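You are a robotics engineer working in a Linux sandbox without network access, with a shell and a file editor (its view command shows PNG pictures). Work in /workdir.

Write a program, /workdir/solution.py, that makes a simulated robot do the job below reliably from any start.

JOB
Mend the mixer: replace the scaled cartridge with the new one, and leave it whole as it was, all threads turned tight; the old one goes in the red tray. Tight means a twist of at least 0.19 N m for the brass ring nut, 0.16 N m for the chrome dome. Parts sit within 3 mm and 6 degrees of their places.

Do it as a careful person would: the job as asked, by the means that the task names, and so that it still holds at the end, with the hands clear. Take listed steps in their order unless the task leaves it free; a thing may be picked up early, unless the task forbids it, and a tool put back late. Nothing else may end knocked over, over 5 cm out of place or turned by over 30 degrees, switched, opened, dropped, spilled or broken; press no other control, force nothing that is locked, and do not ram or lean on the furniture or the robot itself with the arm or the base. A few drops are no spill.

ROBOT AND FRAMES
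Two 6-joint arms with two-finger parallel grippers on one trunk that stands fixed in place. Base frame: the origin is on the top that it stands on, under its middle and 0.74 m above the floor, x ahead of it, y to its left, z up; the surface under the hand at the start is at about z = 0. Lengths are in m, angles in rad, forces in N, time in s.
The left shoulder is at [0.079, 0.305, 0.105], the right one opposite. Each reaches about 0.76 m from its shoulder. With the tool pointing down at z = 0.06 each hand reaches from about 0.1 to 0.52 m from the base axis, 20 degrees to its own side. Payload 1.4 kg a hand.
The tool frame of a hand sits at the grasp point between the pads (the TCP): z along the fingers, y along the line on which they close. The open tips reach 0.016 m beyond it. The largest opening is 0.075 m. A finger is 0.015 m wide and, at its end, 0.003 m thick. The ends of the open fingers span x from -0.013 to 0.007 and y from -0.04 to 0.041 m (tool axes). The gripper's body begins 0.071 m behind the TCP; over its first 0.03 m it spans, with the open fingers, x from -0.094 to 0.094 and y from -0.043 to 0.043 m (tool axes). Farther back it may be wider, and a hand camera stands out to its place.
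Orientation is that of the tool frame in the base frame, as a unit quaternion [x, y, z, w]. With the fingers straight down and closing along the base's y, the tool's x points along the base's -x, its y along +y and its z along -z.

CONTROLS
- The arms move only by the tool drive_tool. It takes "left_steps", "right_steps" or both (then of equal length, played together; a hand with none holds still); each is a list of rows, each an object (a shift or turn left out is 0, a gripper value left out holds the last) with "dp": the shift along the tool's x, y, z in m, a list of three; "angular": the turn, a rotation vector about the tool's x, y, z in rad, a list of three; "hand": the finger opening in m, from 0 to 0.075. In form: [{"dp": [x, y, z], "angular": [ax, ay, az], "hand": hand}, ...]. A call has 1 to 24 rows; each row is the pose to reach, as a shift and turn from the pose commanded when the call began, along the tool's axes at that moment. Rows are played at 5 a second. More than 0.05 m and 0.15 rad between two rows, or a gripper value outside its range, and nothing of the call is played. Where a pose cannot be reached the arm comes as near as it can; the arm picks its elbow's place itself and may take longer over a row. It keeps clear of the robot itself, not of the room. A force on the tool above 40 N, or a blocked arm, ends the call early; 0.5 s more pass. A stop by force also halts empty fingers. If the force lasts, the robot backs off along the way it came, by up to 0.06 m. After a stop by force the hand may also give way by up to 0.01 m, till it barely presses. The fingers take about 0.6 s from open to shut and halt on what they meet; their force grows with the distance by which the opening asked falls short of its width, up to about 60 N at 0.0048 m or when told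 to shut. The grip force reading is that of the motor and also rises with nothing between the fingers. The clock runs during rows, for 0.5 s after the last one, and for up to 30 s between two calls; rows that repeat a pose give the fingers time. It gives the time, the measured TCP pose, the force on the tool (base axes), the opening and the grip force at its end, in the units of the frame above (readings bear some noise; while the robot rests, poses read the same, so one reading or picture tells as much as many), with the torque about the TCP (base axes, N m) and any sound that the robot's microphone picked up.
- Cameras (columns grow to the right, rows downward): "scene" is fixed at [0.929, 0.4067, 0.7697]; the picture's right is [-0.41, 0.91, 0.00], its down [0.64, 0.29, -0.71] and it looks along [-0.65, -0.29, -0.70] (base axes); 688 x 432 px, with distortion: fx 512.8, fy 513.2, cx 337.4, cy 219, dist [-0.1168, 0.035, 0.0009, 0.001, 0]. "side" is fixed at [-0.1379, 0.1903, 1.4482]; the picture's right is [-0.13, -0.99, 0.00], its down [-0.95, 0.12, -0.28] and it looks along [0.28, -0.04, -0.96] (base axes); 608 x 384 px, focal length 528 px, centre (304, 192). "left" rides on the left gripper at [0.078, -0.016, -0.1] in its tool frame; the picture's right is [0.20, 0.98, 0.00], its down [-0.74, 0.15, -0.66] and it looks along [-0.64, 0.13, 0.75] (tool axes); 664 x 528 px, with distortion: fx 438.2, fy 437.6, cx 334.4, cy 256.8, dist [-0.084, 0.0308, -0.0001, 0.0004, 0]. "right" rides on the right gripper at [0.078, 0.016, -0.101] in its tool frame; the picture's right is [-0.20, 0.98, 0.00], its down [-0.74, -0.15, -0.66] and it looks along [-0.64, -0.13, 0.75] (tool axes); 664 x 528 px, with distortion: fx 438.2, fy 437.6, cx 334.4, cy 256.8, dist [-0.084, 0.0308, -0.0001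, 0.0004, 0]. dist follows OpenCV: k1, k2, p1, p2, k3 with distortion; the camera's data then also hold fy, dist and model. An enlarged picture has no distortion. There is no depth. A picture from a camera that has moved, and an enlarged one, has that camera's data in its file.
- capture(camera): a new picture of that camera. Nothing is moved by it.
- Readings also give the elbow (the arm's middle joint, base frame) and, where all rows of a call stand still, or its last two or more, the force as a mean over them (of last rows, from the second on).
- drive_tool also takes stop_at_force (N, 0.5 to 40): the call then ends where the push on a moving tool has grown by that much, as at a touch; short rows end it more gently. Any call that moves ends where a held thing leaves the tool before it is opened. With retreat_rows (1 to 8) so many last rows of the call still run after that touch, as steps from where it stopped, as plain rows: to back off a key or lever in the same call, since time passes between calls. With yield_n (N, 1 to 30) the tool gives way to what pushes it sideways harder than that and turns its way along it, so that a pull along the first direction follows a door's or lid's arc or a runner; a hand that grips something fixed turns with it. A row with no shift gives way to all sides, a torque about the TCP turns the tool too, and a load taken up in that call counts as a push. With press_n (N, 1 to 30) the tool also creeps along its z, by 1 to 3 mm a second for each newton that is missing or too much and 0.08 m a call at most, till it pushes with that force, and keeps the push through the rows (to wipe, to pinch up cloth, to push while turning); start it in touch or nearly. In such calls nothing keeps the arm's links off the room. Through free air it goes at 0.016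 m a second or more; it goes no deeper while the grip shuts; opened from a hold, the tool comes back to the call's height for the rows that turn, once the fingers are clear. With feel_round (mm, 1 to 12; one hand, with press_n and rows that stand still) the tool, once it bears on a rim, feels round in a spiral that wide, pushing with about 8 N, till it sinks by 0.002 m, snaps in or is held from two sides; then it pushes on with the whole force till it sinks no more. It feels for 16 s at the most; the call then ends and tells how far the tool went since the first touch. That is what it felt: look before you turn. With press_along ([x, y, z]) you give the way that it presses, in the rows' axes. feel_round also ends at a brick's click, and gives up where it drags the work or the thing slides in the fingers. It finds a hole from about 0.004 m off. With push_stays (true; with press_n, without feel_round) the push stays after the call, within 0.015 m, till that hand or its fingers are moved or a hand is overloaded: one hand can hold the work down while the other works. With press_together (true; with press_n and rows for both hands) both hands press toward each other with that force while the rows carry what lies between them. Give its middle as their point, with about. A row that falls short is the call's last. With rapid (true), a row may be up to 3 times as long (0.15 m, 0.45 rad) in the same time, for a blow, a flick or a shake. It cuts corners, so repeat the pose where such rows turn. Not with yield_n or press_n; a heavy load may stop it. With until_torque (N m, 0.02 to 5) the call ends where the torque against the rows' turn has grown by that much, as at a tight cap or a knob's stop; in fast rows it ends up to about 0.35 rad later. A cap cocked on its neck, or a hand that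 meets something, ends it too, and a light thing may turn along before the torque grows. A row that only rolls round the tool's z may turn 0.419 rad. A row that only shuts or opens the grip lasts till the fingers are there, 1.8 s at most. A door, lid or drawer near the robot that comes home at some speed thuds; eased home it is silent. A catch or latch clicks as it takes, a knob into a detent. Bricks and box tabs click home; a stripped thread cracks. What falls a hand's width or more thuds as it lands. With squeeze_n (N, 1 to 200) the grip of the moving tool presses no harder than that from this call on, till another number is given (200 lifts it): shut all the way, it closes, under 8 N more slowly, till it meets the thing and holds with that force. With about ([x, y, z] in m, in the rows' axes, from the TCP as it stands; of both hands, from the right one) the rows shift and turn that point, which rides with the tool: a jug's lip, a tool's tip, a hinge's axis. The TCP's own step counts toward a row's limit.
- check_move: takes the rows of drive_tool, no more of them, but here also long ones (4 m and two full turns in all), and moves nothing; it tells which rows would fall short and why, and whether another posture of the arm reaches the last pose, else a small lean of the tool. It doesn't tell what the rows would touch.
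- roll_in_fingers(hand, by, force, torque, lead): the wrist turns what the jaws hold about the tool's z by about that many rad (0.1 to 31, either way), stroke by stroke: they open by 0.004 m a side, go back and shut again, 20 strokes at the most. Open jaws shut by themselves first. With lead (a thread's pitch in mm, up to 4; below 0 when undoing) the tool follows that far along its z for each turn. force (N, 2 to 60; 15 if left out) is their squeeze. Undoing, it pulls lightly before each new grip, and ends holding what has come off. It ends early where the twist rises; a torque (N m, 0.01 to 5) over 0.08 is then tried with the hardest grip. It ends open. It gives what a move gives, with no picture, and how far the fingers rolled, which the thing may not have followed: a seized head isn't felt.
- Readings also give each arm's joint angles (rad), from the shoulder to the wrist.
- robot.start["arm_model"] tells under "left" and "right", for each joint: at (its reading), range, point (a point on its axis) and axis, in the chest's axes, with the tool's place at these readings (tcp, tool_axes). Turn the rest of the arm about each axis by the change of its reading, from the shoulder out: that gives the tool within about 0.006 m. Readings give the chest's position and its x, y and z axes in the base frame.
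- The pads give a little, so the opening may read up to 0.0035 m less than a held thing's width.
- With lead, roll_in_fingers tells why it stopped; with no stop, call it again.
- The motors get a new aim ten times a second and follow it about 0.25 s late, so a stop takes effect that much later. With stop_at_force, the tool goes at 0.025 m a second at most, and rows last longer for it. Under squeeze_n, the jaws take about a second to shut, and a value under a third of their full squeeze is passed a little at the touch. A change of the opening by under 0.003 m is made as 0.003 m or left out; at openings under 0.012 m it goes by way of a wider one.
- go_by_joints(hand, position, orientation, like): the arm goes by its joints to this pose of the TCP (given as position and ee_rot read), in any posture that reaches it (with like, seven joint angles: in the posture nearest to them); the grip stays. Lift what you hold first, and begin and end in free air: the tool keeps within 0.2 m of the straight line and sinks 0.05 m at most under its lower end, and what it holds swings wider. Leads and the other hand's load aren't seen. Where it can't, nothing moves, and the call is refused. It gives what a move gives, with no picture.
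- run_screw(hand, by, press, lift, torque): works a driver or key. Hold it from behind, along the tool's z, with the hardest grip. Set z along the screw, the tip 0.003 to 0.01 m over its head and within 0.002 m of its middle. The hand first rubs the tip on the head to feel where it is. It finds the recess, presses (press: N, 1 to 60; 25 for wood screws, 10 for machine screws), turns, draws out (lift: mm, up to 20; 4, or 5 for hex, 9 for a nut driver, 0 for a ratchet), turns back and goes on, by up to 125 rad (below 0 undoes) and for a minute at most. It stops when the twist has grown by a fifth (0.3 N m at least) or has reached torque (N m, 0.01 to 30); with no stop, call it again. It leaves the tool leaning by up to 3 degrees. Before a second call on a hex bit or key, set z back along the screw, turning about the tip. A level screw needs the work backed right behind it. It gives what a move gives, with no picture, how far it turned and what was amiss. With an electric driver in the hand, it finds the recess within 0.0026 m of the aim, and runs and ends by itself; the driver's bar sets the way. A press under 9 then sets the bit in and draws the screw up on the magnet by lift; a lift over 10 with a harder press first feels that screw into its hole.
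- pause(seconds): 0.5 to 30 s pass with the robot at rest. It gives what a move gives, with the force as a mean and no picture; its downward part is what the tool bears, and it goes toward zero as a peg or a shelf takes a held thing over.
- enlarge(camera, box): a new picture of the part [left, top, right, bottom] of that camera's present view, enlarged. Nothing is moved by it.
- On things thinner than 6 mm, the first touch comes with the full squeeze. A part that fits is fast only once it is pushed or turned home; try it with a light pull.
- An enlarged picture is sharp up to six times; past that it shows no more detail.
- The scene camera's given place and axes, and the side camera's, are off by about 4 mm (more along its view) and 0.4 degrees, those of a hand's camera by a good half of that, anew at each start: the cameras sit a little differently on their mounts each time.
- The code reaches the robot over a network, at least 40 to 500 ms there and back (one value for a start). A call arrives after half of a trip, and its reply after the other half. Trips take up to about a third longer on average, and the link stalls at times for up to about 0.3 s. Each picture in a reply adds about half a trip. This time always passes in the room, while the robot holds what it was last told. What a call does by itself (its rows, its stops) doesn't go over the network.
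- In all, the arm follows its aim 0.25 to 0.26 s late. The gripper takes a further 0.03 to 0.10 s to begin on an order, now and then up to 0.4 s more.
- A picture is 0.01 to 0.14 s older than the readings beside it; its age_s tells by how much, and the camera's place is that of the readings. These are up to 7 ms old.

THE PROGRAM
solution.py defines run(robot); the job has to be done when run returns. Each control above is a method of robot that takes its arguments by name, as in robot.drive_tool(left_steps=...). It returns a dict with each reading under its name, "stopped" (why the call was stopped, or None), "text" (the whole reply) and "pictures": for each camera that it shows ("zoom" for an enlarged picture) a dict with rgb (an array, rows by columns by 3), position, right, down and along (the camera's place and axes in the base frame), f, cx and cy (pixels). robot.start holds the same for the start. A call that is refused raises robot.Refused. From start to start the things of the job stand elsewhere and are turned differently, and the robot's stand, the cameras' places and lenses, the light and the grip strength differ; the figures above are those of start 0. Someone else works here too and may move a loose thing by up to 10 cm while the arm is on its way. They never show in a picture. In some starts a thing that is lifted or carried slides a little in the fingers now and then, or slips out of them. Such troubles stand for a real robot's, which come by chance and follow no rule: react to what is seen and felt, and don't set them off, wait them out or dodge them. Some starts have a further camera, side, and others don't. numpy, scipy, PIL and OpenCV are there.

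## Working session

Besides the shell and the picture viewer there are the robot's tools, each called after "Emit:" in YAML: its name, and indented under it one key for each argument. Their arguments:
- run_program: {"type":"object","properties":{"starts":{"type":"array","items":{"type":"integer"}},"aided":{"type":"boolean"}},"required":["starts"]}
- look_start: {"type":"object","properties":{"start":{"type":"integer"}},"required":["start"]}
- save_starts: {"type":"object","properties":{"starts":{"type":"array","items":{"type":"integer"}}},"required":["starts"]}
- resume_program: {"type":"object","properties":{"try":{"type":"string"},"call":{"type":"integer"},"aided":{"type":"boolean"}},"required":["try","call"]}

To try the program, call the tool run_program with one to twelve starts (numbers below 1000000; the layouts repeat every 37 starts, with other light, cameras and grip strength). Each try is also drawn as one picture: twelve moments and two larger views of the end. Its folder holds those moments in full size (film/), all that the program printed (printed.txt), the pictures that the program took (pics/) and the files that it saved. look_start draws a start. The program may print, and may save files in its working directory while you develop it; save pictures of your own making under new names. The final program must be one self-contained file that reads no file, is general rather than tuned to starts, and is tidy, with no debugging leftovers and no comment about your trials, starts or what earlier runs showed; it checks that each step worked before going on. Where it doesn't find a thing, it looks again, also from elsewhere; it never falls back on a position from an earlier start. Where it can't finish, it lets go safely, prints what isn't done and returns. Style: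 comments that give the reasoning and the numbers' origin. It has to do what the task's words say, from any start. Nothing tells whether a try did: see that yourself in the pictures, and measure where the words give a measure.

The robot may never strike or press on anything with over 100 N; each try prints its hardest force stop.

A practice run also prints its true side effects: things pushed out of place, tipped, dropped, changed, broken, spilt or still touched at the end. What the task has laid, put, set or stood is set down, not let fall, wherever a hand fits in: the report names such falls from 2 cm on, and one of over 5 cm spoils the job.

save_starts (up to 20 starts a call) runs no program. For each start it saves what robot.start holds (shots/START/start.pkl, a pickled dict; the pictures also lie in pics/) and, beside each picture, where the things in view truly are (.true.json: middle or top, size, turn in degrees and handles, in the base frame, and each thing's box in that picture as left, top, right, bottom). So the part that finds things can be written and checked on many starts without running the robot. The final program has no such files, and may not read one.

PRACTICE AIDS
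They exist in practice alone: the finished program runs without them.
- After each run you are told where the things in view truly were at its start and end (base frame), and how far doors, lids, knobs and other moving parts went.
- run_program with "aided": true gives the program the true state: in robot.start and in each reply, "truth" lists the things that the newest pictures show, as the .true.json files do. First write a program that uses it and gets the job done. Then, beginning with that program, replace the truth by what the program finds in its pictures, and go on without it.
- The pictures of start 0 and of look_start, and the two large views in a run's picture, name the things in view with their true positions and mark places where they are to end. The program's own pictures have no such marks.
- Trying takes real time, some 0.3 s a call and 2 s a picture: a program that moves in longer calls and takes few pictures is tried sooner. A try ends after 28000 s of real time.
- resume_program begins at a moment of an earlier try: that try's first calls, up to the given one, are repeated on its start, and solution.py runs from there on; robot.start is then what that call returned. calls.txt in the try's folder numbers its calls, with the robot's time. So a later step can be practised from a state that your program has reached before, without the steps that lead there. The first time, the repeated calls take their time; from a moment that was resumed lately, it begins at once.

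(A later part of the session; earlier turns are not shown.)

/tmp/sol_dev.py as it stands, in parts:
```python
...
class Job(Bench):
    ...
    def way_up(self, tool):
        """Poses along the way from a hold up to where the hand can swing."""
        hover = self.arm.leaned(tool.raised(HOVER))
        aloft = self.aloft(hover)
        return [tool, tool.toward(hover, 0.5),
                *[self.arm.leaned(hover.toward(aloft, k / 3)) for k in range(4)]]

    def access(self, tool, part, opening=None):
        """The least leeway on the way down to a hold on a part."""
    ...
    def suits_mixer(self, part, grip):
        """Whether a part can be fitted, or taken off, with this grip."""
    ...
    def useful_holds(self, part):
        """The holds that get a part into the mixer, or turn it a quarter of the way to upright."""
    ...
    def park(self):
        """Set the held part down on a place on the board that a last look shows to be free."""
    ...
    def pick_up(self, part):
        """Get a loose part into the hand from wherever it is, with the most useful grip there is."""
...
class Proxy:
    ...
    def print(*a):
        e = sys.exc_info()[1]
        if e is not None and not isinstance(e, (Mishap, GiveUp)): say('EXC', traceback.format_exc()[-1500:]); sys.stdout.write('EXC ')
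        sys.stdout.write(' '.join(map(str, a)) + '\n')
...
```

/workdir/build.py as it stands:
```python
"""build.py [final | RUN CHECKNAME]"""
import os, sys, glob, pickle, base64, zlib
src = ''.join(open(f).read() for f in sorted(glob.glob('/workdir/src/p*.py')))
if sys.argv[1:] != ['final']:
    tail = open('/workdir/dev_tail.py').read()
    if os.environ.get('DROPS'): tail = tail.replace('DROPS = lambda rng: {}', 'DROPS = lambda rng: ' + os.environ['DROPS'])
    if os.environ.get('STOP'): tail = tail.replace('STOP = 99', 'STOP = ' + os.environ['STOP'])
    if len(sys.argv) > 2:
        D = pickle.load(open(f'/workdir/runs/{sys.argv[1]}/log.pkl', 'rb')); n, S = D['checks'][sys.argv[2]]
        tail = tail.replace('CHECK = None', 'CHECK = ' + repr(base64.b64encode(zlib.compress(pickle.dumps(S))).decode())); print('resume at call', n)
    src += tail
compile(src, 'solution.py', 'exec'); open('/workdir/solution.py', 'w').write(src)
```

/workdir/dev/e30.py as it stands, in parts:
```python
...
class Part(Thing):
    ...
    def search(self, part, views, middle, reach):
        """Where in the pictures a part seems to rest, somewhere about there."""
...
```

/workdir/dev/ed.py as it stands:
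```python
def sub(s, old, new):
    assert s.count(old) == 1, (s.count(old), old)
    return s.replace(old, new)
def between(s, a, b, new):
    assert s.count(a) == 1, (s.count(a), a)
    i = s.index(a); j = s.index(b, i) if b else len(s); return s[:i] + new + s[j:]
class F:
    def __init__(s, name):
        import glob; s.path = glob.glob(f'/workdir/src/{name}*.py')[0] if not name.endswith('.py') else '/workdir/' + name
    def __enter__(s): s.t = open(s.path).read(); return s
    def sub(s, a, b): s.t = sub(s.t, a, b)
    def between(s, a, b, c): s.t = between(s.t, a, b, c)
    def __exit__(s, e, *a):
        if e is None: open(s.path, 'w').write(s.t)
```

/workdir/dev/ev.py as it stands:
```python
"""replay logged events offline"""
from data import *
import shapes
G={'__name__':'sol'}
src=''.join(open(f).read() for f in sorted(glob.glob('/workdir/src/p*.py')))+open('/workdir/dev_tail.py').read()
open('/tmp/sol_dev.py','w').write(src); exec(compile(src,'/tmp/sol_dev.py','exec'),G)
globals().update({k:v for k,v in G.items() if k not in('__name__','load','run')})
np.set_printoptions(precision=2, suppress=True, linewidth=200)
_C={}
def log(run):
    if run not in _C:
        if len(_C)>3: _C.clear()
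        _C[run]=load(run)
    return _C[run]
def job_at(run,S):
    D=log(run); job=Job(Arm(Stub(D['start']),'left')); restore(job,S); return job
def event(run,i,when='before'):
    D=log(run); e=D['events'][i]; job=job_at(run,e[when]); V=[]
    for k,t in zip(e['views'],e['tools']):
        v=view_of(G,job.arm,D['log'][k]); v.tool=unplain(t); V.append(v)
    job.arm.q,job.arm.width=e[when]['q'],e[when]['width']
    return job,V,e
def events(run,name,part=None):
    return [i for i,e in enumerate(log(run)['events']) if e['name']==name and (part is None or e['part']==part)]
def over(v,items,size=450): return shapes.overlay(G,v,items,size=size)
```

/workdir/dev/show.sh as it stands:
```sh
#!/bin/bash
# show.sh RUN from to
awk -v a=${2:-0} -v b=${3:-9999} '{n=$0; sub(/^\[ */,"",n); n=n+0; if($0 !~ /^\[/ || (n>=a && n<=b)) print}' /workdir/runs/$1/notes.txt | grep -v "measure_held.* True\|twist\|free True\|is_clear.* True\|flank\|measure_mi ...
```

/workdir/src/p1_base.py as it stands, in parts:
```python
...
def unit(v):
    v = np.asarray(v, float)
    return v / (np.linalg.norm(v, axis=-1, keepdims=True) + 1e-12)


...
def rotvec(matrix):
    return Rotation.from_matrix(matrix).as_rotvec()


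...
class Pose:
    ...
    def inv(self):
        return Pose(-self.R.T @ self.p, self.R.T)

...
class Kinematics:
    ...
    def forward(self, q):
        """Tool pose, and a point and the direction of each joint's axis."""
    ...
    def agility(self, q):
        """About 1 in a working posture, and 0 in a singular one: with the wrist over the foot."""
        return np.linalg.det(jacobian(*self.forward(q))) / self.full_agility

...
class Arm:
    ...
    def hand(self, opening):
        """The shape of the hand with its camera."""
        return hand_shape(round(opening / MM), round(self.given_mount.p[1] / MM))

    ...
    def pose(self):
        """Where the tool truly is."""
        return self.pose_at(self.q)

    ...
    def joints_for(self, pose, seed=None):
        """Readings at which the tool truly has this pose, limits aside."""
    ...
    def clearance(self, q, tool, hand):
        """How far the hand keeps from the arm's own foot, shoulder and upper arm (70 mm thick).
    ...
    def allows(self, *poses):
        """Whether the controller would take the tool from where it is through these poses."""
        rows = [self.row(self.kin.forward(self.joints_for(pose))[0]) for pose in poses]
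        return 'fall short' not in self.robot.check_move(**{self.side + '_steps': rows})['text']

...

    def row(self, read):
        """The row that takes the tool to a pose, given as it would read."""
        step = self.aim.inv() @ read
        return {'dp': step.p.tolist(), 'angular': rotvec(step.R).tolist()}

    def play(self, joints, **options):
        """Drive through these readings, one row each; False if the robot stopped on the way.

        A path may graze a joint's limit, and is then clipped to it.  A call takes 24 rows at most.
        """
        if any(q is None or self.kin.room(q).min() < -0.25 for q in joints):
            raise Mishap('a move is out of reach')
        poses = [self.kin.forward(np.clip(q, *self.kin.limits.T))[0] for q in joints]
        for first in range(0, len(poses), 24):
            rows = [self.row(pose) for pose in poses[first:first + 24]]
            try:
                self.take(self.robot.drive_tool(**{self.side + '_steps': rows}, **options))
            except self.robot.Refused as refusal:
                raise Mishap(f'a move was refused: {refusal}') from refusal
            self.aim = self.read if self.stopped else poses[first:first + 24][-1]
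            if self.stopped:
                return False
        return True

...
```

```bash
cd /workdir; dev/show.sh 045_start161 222 470 210; echo ------; dev/show.sh 045_start178 180 380 200
```

```text
[222] e17 measure old v39 True [0.48] M[ 25.2 148.8 14.3] y14 t0 | T[ 22. 146. 14.] y14 t0
[222] == fit new cartridge t=None cpu=32
[228] e18 measure new v40 True [0.46] M[-96.5 203. 12.4] y-180 t0 | T[-98. 201. 10.] y-139 t0
[232] e19 measure new v41 True [0.41] M[-96.5 203.1 12.2] y-142 t0 | T[-98. 201. 10.] y-139 t0
[232] key True M[-96.5 203.1 12.2] y-140 t0 T[-98. 201. 10.] y-139 t0
[235] pick new pad [-0. -0. 68.7] z [ 3.4 -0. -9.4] access 1.00
[240] e20 measure new v42 True [0.54] M[-95.3 203.1 10.9] y-140 t0 | T[-98. 201. 10.] y-139 t0
[247] press from -> short -0.3 lag -0.2 F=1.1 w=35.0 
[250] closed w=8.5 T[-97. 201. 10.] y-140 t1
[261] press from M[-101.7 157.7 18.1] y-76 t0 | T[-105. 154. 16.] y-76 t0 -> short 3.1 lag 3.3 F=16.1 w=8.4 T[-107. 153. 10.] y-76 t0
[272] pick new pad [-0. -0. 68.7] z [ 3.4 -0. -9.4] access 1.00
[277] e23 measure new v44 True [0.6] M[-105.4 156.9 10.7] y-76 t0 | T[-107. 153. 10.] y-76 t0
[284] press from -> short 0.1 lag 0.1 F=1.3 w=35.4 
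[286] closed w=8.5 T[-107. 154. 10.] y-75 t0
[297] press from M[-101.3 156.8 17.7] y-76 t0 | T[-104. 152. 16.] y-75 t0 -> short 3.1 lag 3.2 F=14.2 w=8.5 T[-106. 153. 10.] y-76 t0
[308] pick new pad [-0. -0. 68.7] z [ 3.4 -0. -9.4] access 1.00
[313] e26 measure new v46 True [0.57] M[-104.8 156.3 10.9] y-76 t0 | T[-106. 153. 10.] y-76 t0
[320] press from -> short 0.1 lag 0.1 F=1.4 w=35.6 
[322] closed w=8.5 T[-106. 152. 10.] y-75 t1
[333] press from M[-101.9 156.5 18.3] y-76 t0 | T[-105. 152. 16.] y-75 t0 -> short 3.2 lag 3.2 F=12.4 w=8.4 T[-105. 153. 10.] y-76 t0
[344] pick new pad [-0. -0. 68.7] z [ 3.4 -0. -9.4] access 1.00
[349] e29 measure new v48 True [0.6] M[-103.4 156.4 10.8] y-76 t0 | T[-105. 153. 10.] y-75 t0
[356] press from -> short -0.6 lag -0.6 F=0.6 w=35.4 
[359] closed w=8.5 T[-107. 157. 10.] y-76 t1
[370] press from M[-101.7 157.4 17.5] y-76 t0 | T[-105. 153. 16.] y-76 t0 -> short 3.0 lag 3.0 F=12.9 w=8.4 T[-106. 153. 10.] y-76 t0
[381] pick new pad [-0. -0. 68.7] z [ 3.4 -0. -9.4] access 1.00
[386] e32 measure new v50 True [0.58] M[-104.3 156.8 10.8] y-76 t0 | T[-106. 153. 10.] y-76 t0
[392] press from -> short 0.3 lag 0.3 F=0.5 w=35.4 
[394] closed w=8.5 T[-105. 153. 10.] y-75 t1
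[405] press from M[-102.3 155.7 18.4] y-76 t0 | T[-105. 152. 17.] y-75 t1 -> short 3.2 lag 3.2 F=17.1 w=8.5 T[-104. 152. 10.] y-76 t1
[411] pick new pad [ 0. -0. 68.7] z [-3.4 0. -9.4] access 1.00
[417] e35 measure new v52 True [0.51] M[-102.4 153.8 10.9] y-76 t0 | T[-104. 152. 10.] y-76 t0
[424] press from -> short -0.6 lag -0.6 F=1.2 w=35.4 
[426] closed w=8.5 T[-104. 151. 10.] y-75 t0
[447] press from M[ -0.7 -0.2 121. ] y0 t0 | T[ -2. -2. 120.] y0 t1 -> short 3.1 lag 3.1 F=8.2 w=8.4 T[ 0. -2. 97.] y1 t0
[463] press from M[ 1.1 -0.4 97.1] y0 t0 | T[ 0. -2. 97.] y1 t0 -> short 9.1 lag 9.1 F=23.3 w=8.5 T[ 1. -1. 76.] y0 t0
[466] == fit ring nut t=669.2 cpu=44
[466] pick nut pad [-0. 0. 18.7] z [ 1.7 -3. -9.4] access 1.00
[470] e38 measure nut v54 True [0.64] M[-104.9 -245.4 10.4] y179 t0 | T[-104. -248. 10.] y149 t0
------
[181] pick new pad [-0. 0. 16.] z [ 9.9 -1.1 -0. ] access 0.98
[186] e15 measure new v28 True [0.44] M[-203.6 142.6 18.3] y105 t90 | T[-242. 137.9 -9. ] y-74 t90
[192] press from -> short 1.2 lag 1.2 F=1.6 w=48.5 
[195] closed w=33.4 T[-242. 138.9 -9. ] y-74 t90
[206] press from M[-134.6 153.5 36.5] y177 t90 | T[-149. 115.9 9. ] y-2 t90 -> short 3.1 lag 3.1 F=11.0 w=33.4 T[-150. 116.9 1. ] y-2 t90
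[212] pick new pad [ 0. 0. 53.] z [ 6.9 -0.7 -7.2] access 1.00
[218] e18 measure new v30 True [0.47] M[-136.5 153.7 30. ] y177 t90 | T[-151. 116.9 1. ] y-2 t90
[225] press from -> short -0.2 lag -0.2 F=1.3 w=37.4 
[228] closed w=23.2 T[-150. 116.9 1. ] y-2 t90
[239] press from M[ -2.9 -140. 18.2] y-102 t0 | T[ -3. -139.1 14. ] y-163 t1 -> short 4.8 lag 4.7 F=5.5 w=23.2 T[ -2. -138.1 10. ] y-164 t0
[248] e21 measure new v32 True [0.46] M[ -2.3 -136.2 12.5] y-102 t0 | T[ -1. -137.1 10. ] y-164 t0
[252] e22 measure new v33 True [0.45] M[ -2.3 -136.5 12.6] y-72 t0 | T[ -1. -137.1 10. ] y-164 t0
[256] e23 measure new v34 True [0.4] M[ -2.5 -137. 12.6] y-76 t0 | T[ -1. -137.1 10. ] y-164 t0
[256] key True M[ -2.5 -137. 12.6] y-164 t0 T[ -1. -137.1 10. ] y-164 t0
[256] pick new pad [ 0. 0. 68.7] z [ 3.4 0. -9.4] access 1.00
[261] e24 measure new v35 True [0.61] M[ -1.7 -137.1 11. ] y-164 t0 | T[ -1. -137.1 10. ] y-164 t0
[268] press from -> short -1.1 lag -1.1 F=1.4 w=35.0 
[271] closed w=8.6 T[ -1. -137.1 10. ] y-164 t0
[282] press from M[-147.8 120.9 17. ] y-42 t0 | T[-149. 117.9 15. ] y-42 t0 -> short 3.1 lag 3.1 F=16.9 w=8.4 T[-150. 117.9 10. ] y-42 t0
[292] pick new pad [-0. 0. 68.7] z [-0. -3.4 -9.4] access 1.00
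[297] e27 measure new v37 True [0.49] M[-147.7 122.9 10.9] y-42 t0 | T[-150. 117.9 10. ] y-42 t0
[304] press from -> short -0.7 lag -0.6 F=1.3 w=35.3 
[309] closed w=8.6 T[-150. 117.9 10. ] y-42 t0
[320] press from M[-147.2 121.2 19.4] y-42 t0 | T[-150. 116.9 19. ] y-41 t0 -> short 2.0 lag 2.2 F=9.7 w=8.4 T[-153. 114.9 10. ] y-41 t0
[326] pick new pad [ 0. 0. 68.7] z [-3.4 0. -9.4] access 1.00
[331] e30 measure new v39 True [0.52] M[-149.9 119.5 11. ] y-42 t0 | T[-153. 114.9 10. ] y-41 t0
[337] press from -> short -0.1 lag -0.1 F=0.3 w=35.3 
[340] closed w=8.6 T[-153. 114.9 10. ] y-41 t0
[358] press from M[ 0.3 0. 122.9] y-0 t0 | T[ -0. -2.1 120. ] y0 t1 -> short 3.5 lag 3.5 F=8.5 w=8.4 T[-0. -1.1 97. ] y0 t1
[374] press from M[ 0.4 0.1 99.4] y-0 t1 | T[-0. -1.1 97. ] y0 t1 -> short 8.9 lag 8.9 F=21.9 w=8.4 T[-0. -1.1 76. ] y0 t0
[377] == fit ring nut t=663.0 cpu=28
[377] pick nut pad [-0. -0. 18.7] z [ 3.4 -0. -9.4] access 1.00
```

```bash
cd /workdir; grep -n "fall short" runs/045_start161/notes.txt | head -8 | cut -c1-300; grep -c "fall short" runs/04[45]*/notes.txt | grep -v ":0"; sed -n '/def allows/,/def bearing/p' src/p1_base.py; sed -n 120,220p dev_tail.py
```

```text
59:[265]    ! left hand would fall short: row 1, 2, 3, 4, 5, 6 (row 1: joint 4 at its end (1 is at the shoulder); short by 0
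60:[266]    ! left hand would fall short: row 1, 2, 3, 4, 5, 6 (row 1: joint 4 at its end (1 is at the shoulder); short by 0
61:[267]    ! left hand would fall short: row 1, 2, 3, 4, 5, 6 (row 1: joint 4 at its end (1 is at the shoulder); short by 0
62:[268]    ! left hand would fall short: row 1, 2, 3, 4, 5, 6 (row 1: joint 4 at its end (1 is at the shoulder); short by 0
70:[301]    ! left hand would fall short: row 1, 2, 3, 4, 5, 6 (row 1: joint 4 at its end (1 is at the shoulder); short by 0
71:[302]    ! left hand would fall short: row 1, 2, 3, 4, 5, 6 (row 1: joint 4 at its end (1 is at the shoulder); short by 0
72:[303]    ! left hand would fall short: row 1, 2, 3, 4, 5, 6 (row 1: joint 4 at its end (1 is at the shoulder); short by 0
73:[304]    ! left hand would fall short: row 1, 2, 3, 4, 5, 6 (row 1: joint 4 at its end (1 is at the shoulder); short by 0
runs/044_start166/notes.txt:1
runs/044_start169/notes.txt:1
runs/044_start171/notes.txt:1
runs/045_start161/notes.txt:16
runs/045_start178/notes.txt:4
    def allows(self, *poses):
        """Whether the controller would take the tool from where it is through these poses."""
        rows = [self.row(self.kin.forward(self.joints_for(pose))[0]) for pose in poses]
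        return 'fall short' not in self.robot.check_move(**{self.side + '_steps': rows})['text']

    def bearing(self, point):
    def mishap_init(e, text): LAST.append(text); e.args = (text,)
    Mishap.__init__ = mishap_init
    global print
    def print(*a):
        e = sys.exc_info()[1]
        if e is not None and not isinstance(e, (Mishap, GiveUp)): say('EXC', traceback.format_exc()[-1500:]); sys.stdout.write('EXC ')
        sys.stdout.write(' '.join(map(str, a)) + '\n')
    global flank
    old_flank = flank
    def flank(*a):
        r = old_flank(*a); say(f'  flank {r:.1f}'); return r
    rng = np.random.default_rng(int(abs(P.start['left_position'][0] * 1e4 + P.start['left_position'][1] * 1e7)))
    plan = DROPS(rng); say('drops', plan)
    def after_arrived(arm, r, token, *a):
        job = JOB
        if not job or not job.held or not job.holding(): return
        k = key_of(job, job.held); key = ('fit_' if len(job.steps) < 5 else 'remove_') + k
        if plan.get(key) == 0 and arm.pose.p[2] > job.taken_at + 0.02:
            del plan[key]; say('  DROP', key, mine(job, k))
            arm.take(P.drive_tool(left_steps=[{'hand': arm.width + 0.005}] * 3 + [{'hand': 0.0}] * 4)); arm.aim = arm.read
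            raise Mishap('injected drop')
    def before_play(arm, joints, **kw):
        job = JOB
        if not job or not job.held or not job.holding() or sys._getframe(3).f_code.co_name != 'swing': return
        k = key_of(job, job.held); key = ('fit_' if len(job.steps) < 5 else 'remove_') + k
        if plan.get(key) and len(joints) > 4:
            n = int(plan.pop(key) * (min(len(joints), 20) - 3)); say('  DROP', key, n, len(joints))
            rows = [arm.row(arm.kin.forward(q)[0]) for q in joints[:n + 4]]; rows[n]['hand'] = arm.width + 0.005
            arm.take(P.drive_tool(left_steps=rows + [dict(rows[-1], hand=0.0)] * 4)); arm.aim = arm.read
            raise Mishap('injected drop')
    hook(Arm, 'play', before_play)
    hook(Arm, 'arrived', after=after_arrived)
    hook(Job, 'take', after=lambda job, *a: setattr(job, 'taken_at', job.arm.pose.p[2]))
    old_init = Job.__init__
    def init(job, *a):
        global JOB
        old_init(job, *a); JOB = job
        if CHECK: job.survey = lambda: None; restore(job, pickle.loads(zlib.decompress(base64.b64decode(CHECK))))
    Job.__init__ = init
LOGGED = ['measure', 'measure_held', 'measure_mixer', 'recognise', 'places', 'is_clear', 'tray_stayed']
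LAST = []
STOP = 99
DROPS = lambda rng: {}
CHECK = None
real_run = run
def run(robot):
    global P
    if 'left' not in robot.start['pictures']: robot.start['pictures'].update(robot.capture(camera='left')['pictures'])
    P = Proxy(robot); P.now = {}; install(); t0 = time.time()
    try:
        real_run(P)
    except BaseException as e:
        say('EXC', traceback.format_exc()[-1500:]); print('EXC', repr(e), NOTES[-2][:150] if len(NOTES) > 1 else '')
    finally:
        S = dict(robot.start); S['pictures'] = {k: v for k, v in S['pictures'].items() if k == 'left'}
        pickle.dump(dict(start=S, log=VIEWS, events=EVENTS, checks=CHECKS), open('log.pkl', 'wb'))
        open('notes.txt', 'w').write('\n'.join(NOTES) + '\n')
        print(f'calls {P.n} views {len(VIEWS)} real {time.time() - t0:.0f} cpu {time.process_time():.0f}')
```

```bash
cd /workdir/dev; cat > e62.py <<'E'
from ed import F
with F('p1') as f:
    f.between('''    def allows(self, *poses):''','''    def bearing''','''    def allows(self, *poses):
        """Whether the controller would let the arm swing to the first pose, and go on through all."""
        joints = [self.joints_for(pose) for pose in poses]
        joints[:1] = np.linspace(self.q, joints[0], 13)[1:]
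        rows = [self.row(self.kin.forward(q)[0]) for q in joints]
        return 'fall short' not in self.robot.check_move(**{self.side + '_steps': rows})['text']

''')
with F('p6') as f:
    f.sub('''    def park(self):
        """Set the held part down on a place on the board that a last look shows to be free."""
        part, taken = self.held, []
''','''    def park(self, avoid=()):
        """Set the held part down on a place on the board that a last look shows to be free."""
        part, taken = self.held, list(avoid)
''')
    f.sub('''        for _ in range(6):
            if not self.held:
                self.pick_up(part)
            if part.keyed and self.suits_mixer(part, self.grip):
                return
            self.park()
''','''        for grips in range(9):
            if not self.held:
                self.pick_up(part)
            if part.keyed and self.suits_mixer(part, self.grip):
                return
            # Four grips should do, however it lay; after that the place is suspect, and is changed.
            self.park([part.middle] if grips > 2 else [])
''')
E
python e62.py; cd ..; grep -h "fall short" runs/04[45]_start1{66,69,71,78}/notes.txt 2>/dev/null | cut -c1-200; python build.py 045_start161 fit_new
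```

```text
[224]    ! left hand would fall short: row 6 (row 6: the arm would meet the robot's body; short by 0.008 m and 0.0 rad; n
[179]    ! left hand would fall short: row 6 (row 6: the arm would meet the robot's body; short by 0.005 m and 0.0 rad; n
[198]    ! left hand would fall short: row 6 (row 6: the arm would meet the robot's body; short by 0.006 m and 0.0 rad; n
[286]    ! left hand would fall short: row 1, 2, 3, 4, 5, 6 (row 1: joint 4, 6 at its end (1 is at the shoulder); short b
[287]    ! left hand would fall short: row 1, 2 (row 1: joint 4, 6 at its end (1 is at the shoulder); short by 0.018 m an
[288]    ! left hand would fall short: row 1, 2, 3, 4, 5, 6 (row 1: joint 4, 6 at its end (1 is at the shoulder); short b
[289]    ! left hand would fall short: row 1, 2, 3 (row 1: joint 4, 6 at its end (1 is at the shoulder); short by 0.018 m
resume at call 222
```

Emit:
resume_program:
  try: "045_start161"
  call: 222
  aided: true

```text
start 161: the program ran to its end; ended at 849 s after 313 calls; force stops 0; side effects: none; picture: runs/046_start161/film.png
truly, at the start (base frame, m): new cartridge middle [0.237, 0.396, 0.047], turned 41.0 degrees; chrome dome middle [0.335, 0.195, 0.126], turned -180.0 degrees; tap lever middle [0.299, 0.195, 0.152], turned -180.0 degrees; scrap top [0.36, 0.345, 0.014], turned -90.0 degrees; red tray middle [0.36, 0.345, 0.023], turned -90.0 degrees; basin mixer middle [0.317, 0.195, 0.064], turned -180.0 degrees; basin mixer leaflet middle [0.593, -0.21, 0.133], turned -94.0 degrees; tap board middle [0.32, 0.12, 0.005], turned -90.0 degrees; yellow t-shirt middle [0.49, 0.532, 0.022], its own corners (two of the hem, then the upper outer ends) [[0.513, 0.481, 0.003], [0.484, 0.536, 0.002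], [0.552, 0.564, 0.001], [0.375, 0.488, 0.002]], the middle of its top edge [0.455, 0.577, 0.002], 22% lying open
truly, at the end (base frame, m): new cartridge middle [0.336, 0.193, 0.113], turned -180.0 degrees; chrome dome middle [0.335, 0.195, 0.126], turned 19.0 degrees; tap lever middle [0.299, 0.194, 0.152], turned -179.0 degrees; scaled cartridge middle [0.357, 0.341, 0.051], turned -166.0 degrees; scrap top [0.36, 0.345, 0.014], turned -90.0 degrees; basin mixer middle [0.317, 0.195, 0.064], turned 180.0 degrees; tap board middle [0.32, 0.12, 0.005], turned -90.0 degrees; basin mixer leaflet middle [0.593, -0.21, 0.133], turned -94.0 degrees; red tray middle [0.36, 0.345, 0.023], turned -90.0 degrees; yellow t-shirt middle [0.49, 0.532, 0.022], its own corners (two of the hem, then the upper outer ends) [[0.513, 0.481, 0.003], [0.484, 0.536, 0.002], [0.552, 0.564, 0.001], [0.375, 0.488, 0.002]], the middle of its top edge [0.455, 0.577, 0.002], 22% lying open
The mixer is mended.
calls 313 views 15 real 565 cpu 10
```

```bash
cd /workdir; dev/show.sh 046_start161 0 150 200; grep -c "fall short" runs/046_start161/notes.txt
```

```text
[ 0] drops {}
[ 0] == fit new cartridge t=0 cpu=1
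[ 6] e0 measure new v0 True [0.43] M[-96.6 203. 12.4] y-180 t0 | T[-98. 201. 10.] y-139 t0
[ 10] e1 measure new v1 True [0.45] M[-96.6 202.4 12.3] y-142 t0 | T[-98. 201. 10.] y-139 t0
[ 10] key True M[-96.6 202.4 12.3] y-140 t0 T[-98. 201. 10.] y-139 t0
[ 13] pick new pad [ 0. 0. 68.7] z [ 3.4 -0. -9.4] access 1.00
[ 18] e2 measure new v2 True [0.51] M[-95.9 203.3 11. ] y-140 t0 | T[-98. 201. 10.] y-139 t0
[ 25] press from -> short 0.1 lag 0.1 F=1.0 w=35.0 
[ 28] closed w=8.5 T[-98. 201. 10.] y-139 t1
[ 39] press from M[-102.2 157.4 17.9] y-76 t0 | T[-105. 154. 16.] y-75 t0 -> short 3.3 lag 3.3 F=17.3 w=8.4 T[-107. 153. 10.] y-76 t0
[ 50] pick new pad [-0. -0. 68.7] z [ 3.4 -0. -9.4] access 1.00
[ 55] e5 measure new v4 True [0.6] M[-105.6 157.2 10.8] y-76 t0 | T[-107. 153. 10.] y-76 t0
[ 61] press from -> short -0.3 lag -0.3 F=0.4 w=35.4 
[ 63] closed w=8.5 T[-107. 154. 10.] y-75 t0
[ 74] press from M[-101.5 156.8 18.4] y-76 t1 | T[-105. 152. 17.] y-76 t0 -> short 3.0 lag 3.1 F=13.9 w=8.4 T[-106. 152. 10.] y-76 t0
[ 80] pick new pad [ 0. -0. 68.7] z [-3.4 0. -9.4] access 1.00
[ 86] e8 measure new v6 True [0.55] M[-104.2 154.5 11.2] y-76 t0 | T[-106. 152. 10.] y-76 t0
[ 93] press from -> short 0.1 lag 0.1 F=0.9 w=35.4 
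[ 96] closed w=8.5 T[-106. 151. 10.] y-75 t0
[114] press from M[ 0.2 -0.4 122.1] y-0 t0 | T[ -1. -2. 122.] y1 t0 -> short 3.3 lag 3.3 F=7.5 w=8.4 T[ 0. -1. 98.] y1 t1
[131] press from M[ 1. -0.2 98.5] y-0 t1 | T[ 0. -1. 98.] y1 t1 -> short 8.4 lag 8.4 F=22.8 w=8.4 T[ 0. -1. 76.] y0 t1
[134] == fit ring nut t=558.5 cpu=6
[134] pick nut pad [-0. 0. 18.7] z [ 1.7 -3. -9.4] access 1.00
[138] e11 measure nut v8 True [0.66] M[-106.2 -245.8 10.4] y179 t0 | T[-104. -248. 10.] y149 t0
[144] press from -> short 1.8 lag 1.9 F=1.6 w=61.5 
[149] closed w=35.0 T[-103. -247. 10.] y148 t0
4
```

```bash
cd /workdir; grep "fall short" runs/046_start161/notes.txt; cat > dev/d63.py <<'E'
from ev import *
np.set_printoptions(precision=2, suppress=True, linewidth=200)
r='046_start161'
D=log(r)
i=events(r,'measure','new')[3]
job,V,e=event(r,i); arm=job.arm
part=job.new
print(part.pose.p, np.degrees(part.pose.yaw))
for tool in list(job.useful_holds(part))[:6]:
    print('acc',job.access(tool,part))
    for p in job.way_up(tool)[::-1]:
        q=arm.joints_for(p); print('   ',p.p,q, round(arm.kin.agility(q),2), round(arm.clearance(q,p,arm.hand(0.035)),3))
print(arm.q)
E
cd dev; python d63.py
```

```text
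[ 43]    ! left hand would fall short: row 12, 13, 14, 15, 16, 17 (row 12: joint 4 at its end (1 is at the shoulder); sho
[ 44]    ! left hand would fall short: row 12, 13, 14, 15, 16, 17 (row 12: joint 4 at its end (1 is at the shoulder); sho
[ 45]    ! left hand would fall short: row 12, 13, 14, 15, 16, 17 (row 12: joint 4 at its end (1 is at the shoulder); sho
[ 46]    ! left hand would fall short: row 12, 13, 14, 15, 16, 17 (row 12: joint 4 at its end (1 is at the shoulder); sho
[0.23 0.35 0.01] 105.00000000000001
acc 1.0
    [0.23 0.35 0.15] [-0.39 -0.42  2.05  1.46  1.19 -1.72] 0.46 0.107
    [0.23 0.35 0.15] [-0.38 -0.4   2.05  1.46  1.19 -1.72] 0.47 0.105
    [0.23 0.35 0.14] [-0.38 -0.37  2.06  1.46  1.19 -1.72] 0.48 0.104
    [0.23 0.35 0.14] [-0.38 -0.35  2.06  1.46  1.19 -1.72] 0.5 0.103
    [0.23 0.35 0.11] [-0.38 -0.34  2.15  1.37  1.19 -1.72] 0.49 0.095
    [0.23 0.35 0.09] [-0.38 -0.32  2.24  1.28  1.2  -1.72] 0.48 0.088
acc 0.4579017320002059
    [0.23 0.36 0.15] [-0.57 -0.49  2.11  1.46  1.   -1.95] 0.37 0.103
    [0.23 0.36 0.15] [-0.56 -0.46  2.11  1.46  1.01 -1.93] 0.39 0.102
    [0.23 0.36 0.14] [-0.55 -0.43  2.11  1.46  1.02 -1.92] 0.4 0.101
    [0.23 0.36 0.14] [-0.54 -0.4   2.12  1.46  1.03 -1.91] 0.42 0.1
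    [0.23 0.36 0.11] [-0.53 -0.34  2.17  1.4   1.05 -1.9 ] 0.44 0.094
    [0.23 0.36 0.09] [-0.52 -0.27  2.22  1.34  1.06 -1.88] 0.47 0.09
acc 1.0
    [0.23 0.35 0.15] [-0.39 -0.42  2.05  1.46  1.19 -1.72] 0.46 0.107
    [0.23 0.35 0.15] [-0.39 -0.4   2.05  1.46  1.19 -1.72] 0.47 0.106
    [0.23 0.35 0.14] [-0.38 -0.39  2.06  1.46  1.19 -1.72] 0.48 0.105
    [0.23 0.35 0.14] [-0.38 -0.37  2.06  1.46  1.19 -1.72] 0.49 0.104
    [0.23 0.35 0.12] [-0.38 -0.35  2.15  1.38  1.19 -1.72] 0.49 0.096
    [0.23 0.35 0.09] [-0.38 -0.32  2.22  1.3   1.2  -1.72] 0.48 0.089
acc 0.4582487381144098
    [0.23 0.36 0.15] [-0.57 -0.49  2.11  1.46  1.   -1.94] 0.37 0.103
    [0.23 0.36 0.15] [-0.57 -0.47  2.11  1.46  1.01 -1.94] 0.38 0.102
    [0.23 0.36 0.14] [-0.56 -0.44  2.11  1.46  1.02 -1.93] 0.4 0.102
    [0.23 0.36 0.14] [-0.55 -0.42  2.11  1.46  1.03 -1.92] 0.41 0.101
    [0.23 0.36 0.12] [-0.53 -0.35  2.17  1.41  1.04 -1.9 ] 0.44 0.095
    [0.23 0.36 0.09] [-0.52 -0.27  2.21  1.36  1.06 -1.88] 0.47 0.091
[-0.17 -0.35  2.06  1.46  1.9   1.65]
```

```bash
cd /workdir/dev; cat > e63.py <<'E'
from ed import F
with F('p1') as f:
    f.between('''    def row(self, read):''','''    def play''','''    def rows(self, poses):
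        """The rows that take the tool through these poses, given as they would read."""
        rows, last = [], np.zeros(3)
        for pose in poses:
            step = self.aim.inv() @ pose
            # Past half a turn the angle counts on, or the row would mean the other way round.
            short = rotvec(step.R)
            last = min(short, short - 2 * math.pi * unit(short), key=lambda v: np.linalg.norm(v - last))
            rows.append({'dp': step.p.tolist(), 'angular': last.tolist()})
        return rows

''')
    f.sub("rows = [self.row(self.kin.forward(q)[0]) for q in joints]","rows = self.rows([self.kin.forward(q)[0] for q in joints])")
    f.sub("rows = [self.row(pose) for pose in poses[first:first + 24]]","rows = self.rows(poses[first:first + 24])")
with F('dev_tail.py') as f:
    f.sub("rows = [arm.row(arm.kin.forward(q)[0]) for q in joints[:n + 4]]","rows = arm.rows([arm.kin.forward(q)[0] for q in joints[:n + 4]])")
E
python e63.py; cd ..; grep -n "\.row(" src/*.py dev_tail.py; awk 'length>105' src/*.py; python build.py 045_start161 fit_new
```

```text
resume at call 222
```

Emit:
resume_program:
  try: "045_start161"
  call: 222
  aided: true

```text
start 161: the program ran to its end; ended at 819 s after 278 calls; force stops 0; side effects: none; picture: runs/047_start161/film.png
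truly, at the start (base frame, m): new cartridge middle [0.237, 0.396, 0.047], turned 41.0 degrees; chrome dome middle [0.335, 0.195, 0.126], turned -180.0 degrees; tap lever middle [0.299, 0.195, 0.152], turned -180.0 degrees; scrap top [0.36, 0.345, 0.014], turned -90.0 degrees; red tray middle [0.36, 0.345, 0.023], turned -90.0 degrees; basin mixer middle [0.317, 0.195, 0.064], turned -180.0 degrees; basin mixer leaflet middle [0.593, -0.21, 0.133], turned -94.0 degrees; tap board middle [0.32, 0.12, 0.005], turned -90.0 degrees; yellow t-shirt middle [0.49, 0.532, 0.022], its own corners (two of the hem, then the upper outer ends) [[0.513, 0.481, 0.003], [0.484, 0.536, 0.002], [0.552, 0.564, 0.001], [0.375, 0.488, 0.002]], the middle of its top edge [0.455, 0.577, 0.002], 22% lying open
truly, at the end (base frame, m): new cartridge middle [0.335, 0.194, 0.113], turned -180.0 degrees; brass ring nut middle [0.335, 0.195, 0.121], turned 13.0 degrees; chrome dome middle [0.335, 0.195, 0.126], turned 16.0 degrees; tap lever middle [0.299, 0.194, 0.152], turned -179.0 degrees; scaled cartridge middle [0.357, 0.341, 0.051], turned -166.0 degrees; scrap top [0.36, 0.345, 0.014], turned -90.0 degrees; basin mixer middle [0.317, 0.195, 0.064], turned 180.0 degrees; tap board middle [0.32, 0.12, 0.005], turned -90.0 degrees; basin mixer leaflet middle [0.593, -0.21, 0.133], turned -94.0 degrees; red tray middle [0.36, 0.345, 0.023], turned -90.0 degrees; yellow t-shirt middle [0.49, 0.532, 0.022], its own corners (two of the hem, then the upper outer ends) [[0.513, 0.481, 0.003], [0.484, 0.536, 0.002], [0.552, 0.564, 0.001], [0.375, 0.488, 0.002]], the middle of its top edge [0.455, 0.577, 0.002], 22% lying open
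The mixer is mended.
calls 278 views 13 real 597 cpu 8
```

```bash
cd /workdir; dev/show.sh 047_start161 0 110 200; grep -c "fall short" runs/047_start161/notes.txt; grep -E "twist|RECOV" runs/047_start161/notes.txt
```

```text
[ 0] drops {}
[ 0] == fit new cartridge t=0 cpu=0
[ 6] e0 measure new v0 True [0.46] M[-96.4 203. 12.3] y-180 t0 | T[-98. 201. 10.] y-139 t0
[ 10] e1 measure new v1 True [0.45] M[-96.9 203.2 12.3] y-142 t0 | T[-98. 201. 10.] y-139 t0
[ 10] key True M[-96.9 203.2 12.3] y-140 t0 T[-98. 201. 10.] y-139 t0
[ 13] pick new pad [-0. -0. 68.7] z [ 3.4 -0. -9.4] access 1.00
[ 18] e2 measure new v2 True [0.52] M[-95.3 202.8 11. ] y-140 t0 | T[-98. 201. 10.] y-139 t0
[ 24] press from -> short 1.1 lag 1.1 F=1.4 w=35.0 
[ 29] closed w=8.5 T[-98. 200. 10.] y-139 t0
[ 40] press from M[-102.1 157. 17.8] y-76 t0 | T[-105. 153. 16.] y-76 t0 -> short 3.1 lag 3.1 F=16.7 w=8.4 T[-106. 153. 10.] y-76 t0
[ 46] pick new pad [ 0. -0. 68.7] z [-3.4 0. -9.4] access 1.00
[ 52] e5 measure new v4 True [0.53] M[-103.2 154.5 11.1] y-76 t0 | T[-106. 153. 10.] y-76 t0
[ 59] press from -> short -1.5 lag -1.5 F=1.4 w=35.4 
[ 62] closed w=8.5 T[-105. 153. 10.] y-76 t1
[ 79] press from M[ -0.2 -0.9 121.6] y-0 t0 | T[ -1. -2. 120.] y0 t1 -> short 2.7 lag 2.7 F=8.6 w=8.4 T[ 0. -1. 97.] y0 t1
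[ 95] press from M[ 1.3 0.2 97.3] y-0 t1 | T[ 0. -1. 97.] y0 t1 -> short 8.5 lag 8.5 F=24.0 w=8.5 T[ 1. -1. 76.] y0 t1
[ 98] == fit ring nut t=521.6 cpu=4
[ 98] pick nut pad [-0. 0. 18.7] z [ 1.7 -3. -9.4] access 1.00
[102] e8 measure nut v6 True [0.65] M[-107.3 -246.2 10.3] y179 t0 | T[-104. -248. 10.] y149 t0
[108] press from -> short 0.4 lag 0.4 F=0.7 w=61.5 
[110] closed w=35.0 T[-104. -248. 10.] y149 t0
0
[170]   twist 0.37 true nut d=[  0.   0. 112.] yaw=-167 tilt=0
[229]   twist 0.42 true dome d=[  0.   0. 118.] yaw=-164 tilt=0
```

```bash
cd /workdir; cat > dev/sum.py <<'E'
"""one line of near-failure signs per start"""
import sys,glob,re,collections
for d in sorted(glob.glob(f'/workdir/runs/{sys.argv[1]}_start*')):
    try: L=open(d+'/notes.txt').read().split('\n')
    except OSError: print(d,'no notes'); continue
    picks=collections.Counter(m.group(1) for l in L if (m:=re.search(r' pick (\w+) pad',l)))
    first=next((int(l[1:4]) for l in L if '== remove lever' in l),-1)
    tries=sum(1 for l in L if (m:=re.search(r'press from mine d=\[ *(\S+) +(\S+) +(\S+?) *\].*short (\S+)',l)) and abs(float(m.group(1)))<7 and abs(float(m.group(2)))<7)
    low=[(m.group(1),m.group(2),m.group(3)) for l in L if (m:=re.search(r'e\d+ (measure\w*) (\w*) ?v\d+ (False)',l))]
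    sc=[float(m.group(1)) for l in L if (m:=re.search(r'e\d+ measure \w+ v\d+ True \[(\S+?)\]',l))]
    rec=[l.split('RECOVER')[1].split(']')[0][3:].replace('a move ended early: stopped in ','').replace('(left hand): the held thing left the tool; the commanded pose is now the measured one','slip')[:50] for l in L if 'RECOVER' in l]
    tw=[m.group(1) for l in L if (m:=re.search(r'twist (\S+)',l))]
    print(d[-8:].split('start')[-1],'survey',first,'picks',' '.join(f'{k}{v}' for k,v in picks.items()),'| presses',tries,'short',sum('fall short' in l for l in L),'exc',sum('EXC' in l for l in L),'minscore',min(sc,default=0),'recog',sum(' recognise ' in l for l in L),'tw',*tw,'| false',*[a[7:]+':'+b for a,b,c in low],'| moved',*[l.split()[3 if l[1]==' ' else 2] for l in L if 'MOVED' in l],'| rec',*rec)
E
python dev/sum.py 044; python dev/sum.py 045; python build.py
```

```text
160 survey 59 picks dome2 new5 nut1 lever1 | presses 6 short 0 exc 0 minscore 0.43 recog 3 tw 0.52 0.41 | false | moved | rec row 7 slip' row 4 slip'
161 survey -1 picks  | presses 0 short 0 exc 6 minscore 0 recog 0 tw | false | moved | rec       the red tray is not to be seen' the mixer is not to be seen on the board' the mixer is not to be seen on the board' the red tray is not to be seen' the red tray is not to be seen' the red tray is not to be seen'
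162 survey 51 picks new2 nut1 dome1 lever1 | presses 6 short 0 exc 0 minscore 0.42 recog 1 tw 0.44 0.38 | false | moved | rec
163 survey 41 picks new2 nut1 dome2 lever1 | presses 6 short 0 exc 0 minscore 0.44 recog 2 tw 0.37 0.54 | false :dome | moved dome | rec
164 survey 43 picks new3 nut1 dome1 lever1 | presses 6 short 0 exc 0 minscore 0.45 recog 1 tw 0.38 0.48 | false | moved | rec
165 survey 60 picks new1 nut1 dome1 lever1 | presses 6 short 0 exc 0 minscore 0.41 recog 1 tw 0.37 0.45 | false | moved | rec
166 survey 51 picks new5 nut1 dome1 lever1 | presses 6 short 1 exc 0 minscore 0.4 recog 2 tw 0.40 0.34 | false :new | moved | rec
167 survey 48 picks new1 nut1 dome1 lever1 | presses 6 short 0 exc 0 minscore 0.38 recog 2 tw 0.38 0.34 | false | moved | rec
168 survey 42 picks new1 nut1 dome1 lever1 | presses 6 short 0 exc 0 minscore 0.38 recog 1 tw 0.36 0.37 | false | moved | rec
169 survey 42 picks new4 nut1 dome1 lever1 | presses 6 short 1 exc 0 minscore 0.44 recog 1 tw 0.38 0.39 | false | moved | rec
170 survey 48 picks nut3 new1 dome1 lever1 | presses 6 short 0 exc 0 minscore 0.48 recog 4 tw 0.41 0.35 | false :nut | moved nut nut | rec row 5 slip'
171 survey 51 picks new2 nut1 dome1 lever1 | presses 6 short 1 exc 0 minscore 0.45 recog 1 tw 0.37 0.50 | false | moved | rec
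161 survey 52 picks nut2 new6 dome1 lever1 | presses 6 short 16 exc 0 minscore 0.41 recog 2 tw 0.57 0.34 | false | moved | rec row 5 slip'
172 survey 42 picks new1 nut1 dome1 lever1 | presses 6 short 0 exc 0 minscore 0.42 recog 1 tw 0.37 0.41 | false | moved | rec
173 survey 56 picks new1 nut1 dome1 lever1 | presses 6 short 0 exc 0 minscore 0.37 recog 2 tw 0.39 0.34 | false | moved | rec
174 survey 43 picks new1 nut2 dome1 lever1 | presses 6 short 0 exc 0 minscore 0.43 recog 2 tw 0.41 0.51 | false | moved | rec row 5 slip'
175 survey 52 picks new2 nut1 dome1 lever1 | presses 6 short 0 exc 0 minscore 0.41 recog 1 tw 0.53 0.48 | false | moved | rec
176 survey 42 picks new1 nut1 dome1 lever1 | presses 6 short 0 exc 0 minscore 0.41 recog 1 tw 0.37 0.37 | false | moved | rec
177 survey 42 picks new1 nut1 dome1 lever1 | presses 6 short 0 exc 0 minscore 0.38 recog 1 tw 0.38 0.37 | false | moved | rec
178 survey 42 picks new5 nut1 dome1 lever1 | presses 6 short 4 exc 0 minscore 0.4 recog 1 tw 0.52 0.34 | false | moved | rec
179 survey 51 picks new1 nut1 dome1 lever1 | presses 6 short 0 exc 0 minscore 0.38 recog 1 tw 0.40 0.49 | false | moved | rec
180 survey 44 picks new2 nut1 dome1 lever1 | presses 6 short 0 exc 0 minscore 0.41 recog 5 tw 0.42 0.34 | false :old | moved | rec
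181 survey 49 picks new2 nut1 dome1 lever1 | presses 6 short 0 exc 0 minscore 0.39 recog 2 tw 0.39 0.58 | false | moved | rec
182 survey 44 picks new2 nut1 dome1 lever1 | presses 6 short 0 exc 0 minscore 0.4 recog 1 tw 0.39 0.37 | false | moved | rec
```

```bash
cd /workdir; dev/show.sh 045_start180 150 235 200; dev/show.sh 045_start173 0 60 200; dev/show.sh 045_start181 0 60 200
```

```text
[153] press from M[ -16.4 -131.7 17.9] y-31 t1 | T[ -15. -130. 14.] y-19 t1 -> short 4.7 lag 4.7 F=9.5 w=35.3 T[ -16. -130. 10.] y-20 t0
[156] == remove scaled cartridge t=312.2 cpu=21
[166] closed w=8.6 T[ 0. -1. 76.] y0 t0
[171] e13 tray_stayed v26 True [] 
[176] press from M[-64.5 223.1 21.1] y29 t0 | T[-64. 221. 19.] y29 t0 -> short 2.9 lag 3.0 F=14.3 w=8.4 T[-65. 220. 14.] y29 t0
[180] e14 measure old v27 False [0.28] M[-65.9 223.6 14. ] y29 t0 | T[-64. 229. 11.] y29 t8
[190] e15 places old v31 6 [] d=[-73. 233.8 35.1] ; d=[ 14.8 150.7 31.1] ; d=[-75.6 20.7 38.8] | T[-64. 229. 11.] y29 t8
[197] e16 recognise old v34 0.42 [] M[-65.4 228.5 13.8] y-54 t8 | T[-64. 229. 11.] y29 t8
[204] e17 recognise old v37 0.21 [] M[ 48. 156.3 16.9] y-1 t13 | T[-64. 229. 11.] y29 t8
[210] e18 recognise old v40 0.23 [] M[31. 4.3 84. ] y7 t46 | T[-64. 229. 11.] y29 t8
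[217] e19 recognise old v43 0.23 [] M[-110.7 0.7 97.5] y-36 t105 | T[-64. 229. 11.] y29 t8
[217] == fit new cartridge t=None cpu=39
[221] e20 measure new v44 True [0.41] M[-99.5 103.9 12.5] y178 t0 | T[-97. 103. 10.] y149 t0
[225] e21 measure new v45 True [0.47] M[-99.2 104.9 13.1] y150 t0 | T[-97. 103. 10.] y149 t0
[225] key True M[-99.2 104.9 13.1] y150 t0 T[-97. 103. 10.] y149 t0
[228] pick new pad [-0. 0. 68.7] z [ 3.4 0. -9.4] access 1.00
[233] e22 measure new v46 True [0.5] M[-98.1 103.9 11.4] y150 t0 | T[-97. 103. 10.] y149 t0
[ 0] drops {}
[ 44] e0 places new v19 2 [] d=[-21.6 -25.2 43.8] ; d=[-98.9 174.8 31.1] | T[-98. 175. 10.] y72 t0
[ 50] e1 recognise new v22 -0.02 [] M[-55.3 1.5 79.3] y-40 t136 | T[-98. 175. 10.] y72 t0
[ 56] e2 recognise new v25 0.63 [] M[-100. 175.6 13.3] y-178 t0 | T[-98. 175. 10.] y72 t0
[ 56] == remove lever t=None cpu=24
[ 0] drops {}
[ 36] e0 places new v15 2 [] d=[-23.1 -26.4 43.8] ; d=[-89.4 164.8 31.1] | T[-89. 168. 10.] y-154 t0
[ 42] e1 recognise new v18 0.05 [] M[-44.3 -1.7 98.9] y-1 t164 | T[-89. 168. 10.] y-154 t0
[ 49] e2 recognise new v21 0.61 [] M[-89.2 167.6 13.1] y-177 t0 | T[-89. 168. 10.] y-154 t0
[ 49] == remove lever t=None cpu=20
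[ 58] closed w=43.9 T[ -0. 0. 136.] y0 t0
[ 59] ! heard: pop
```

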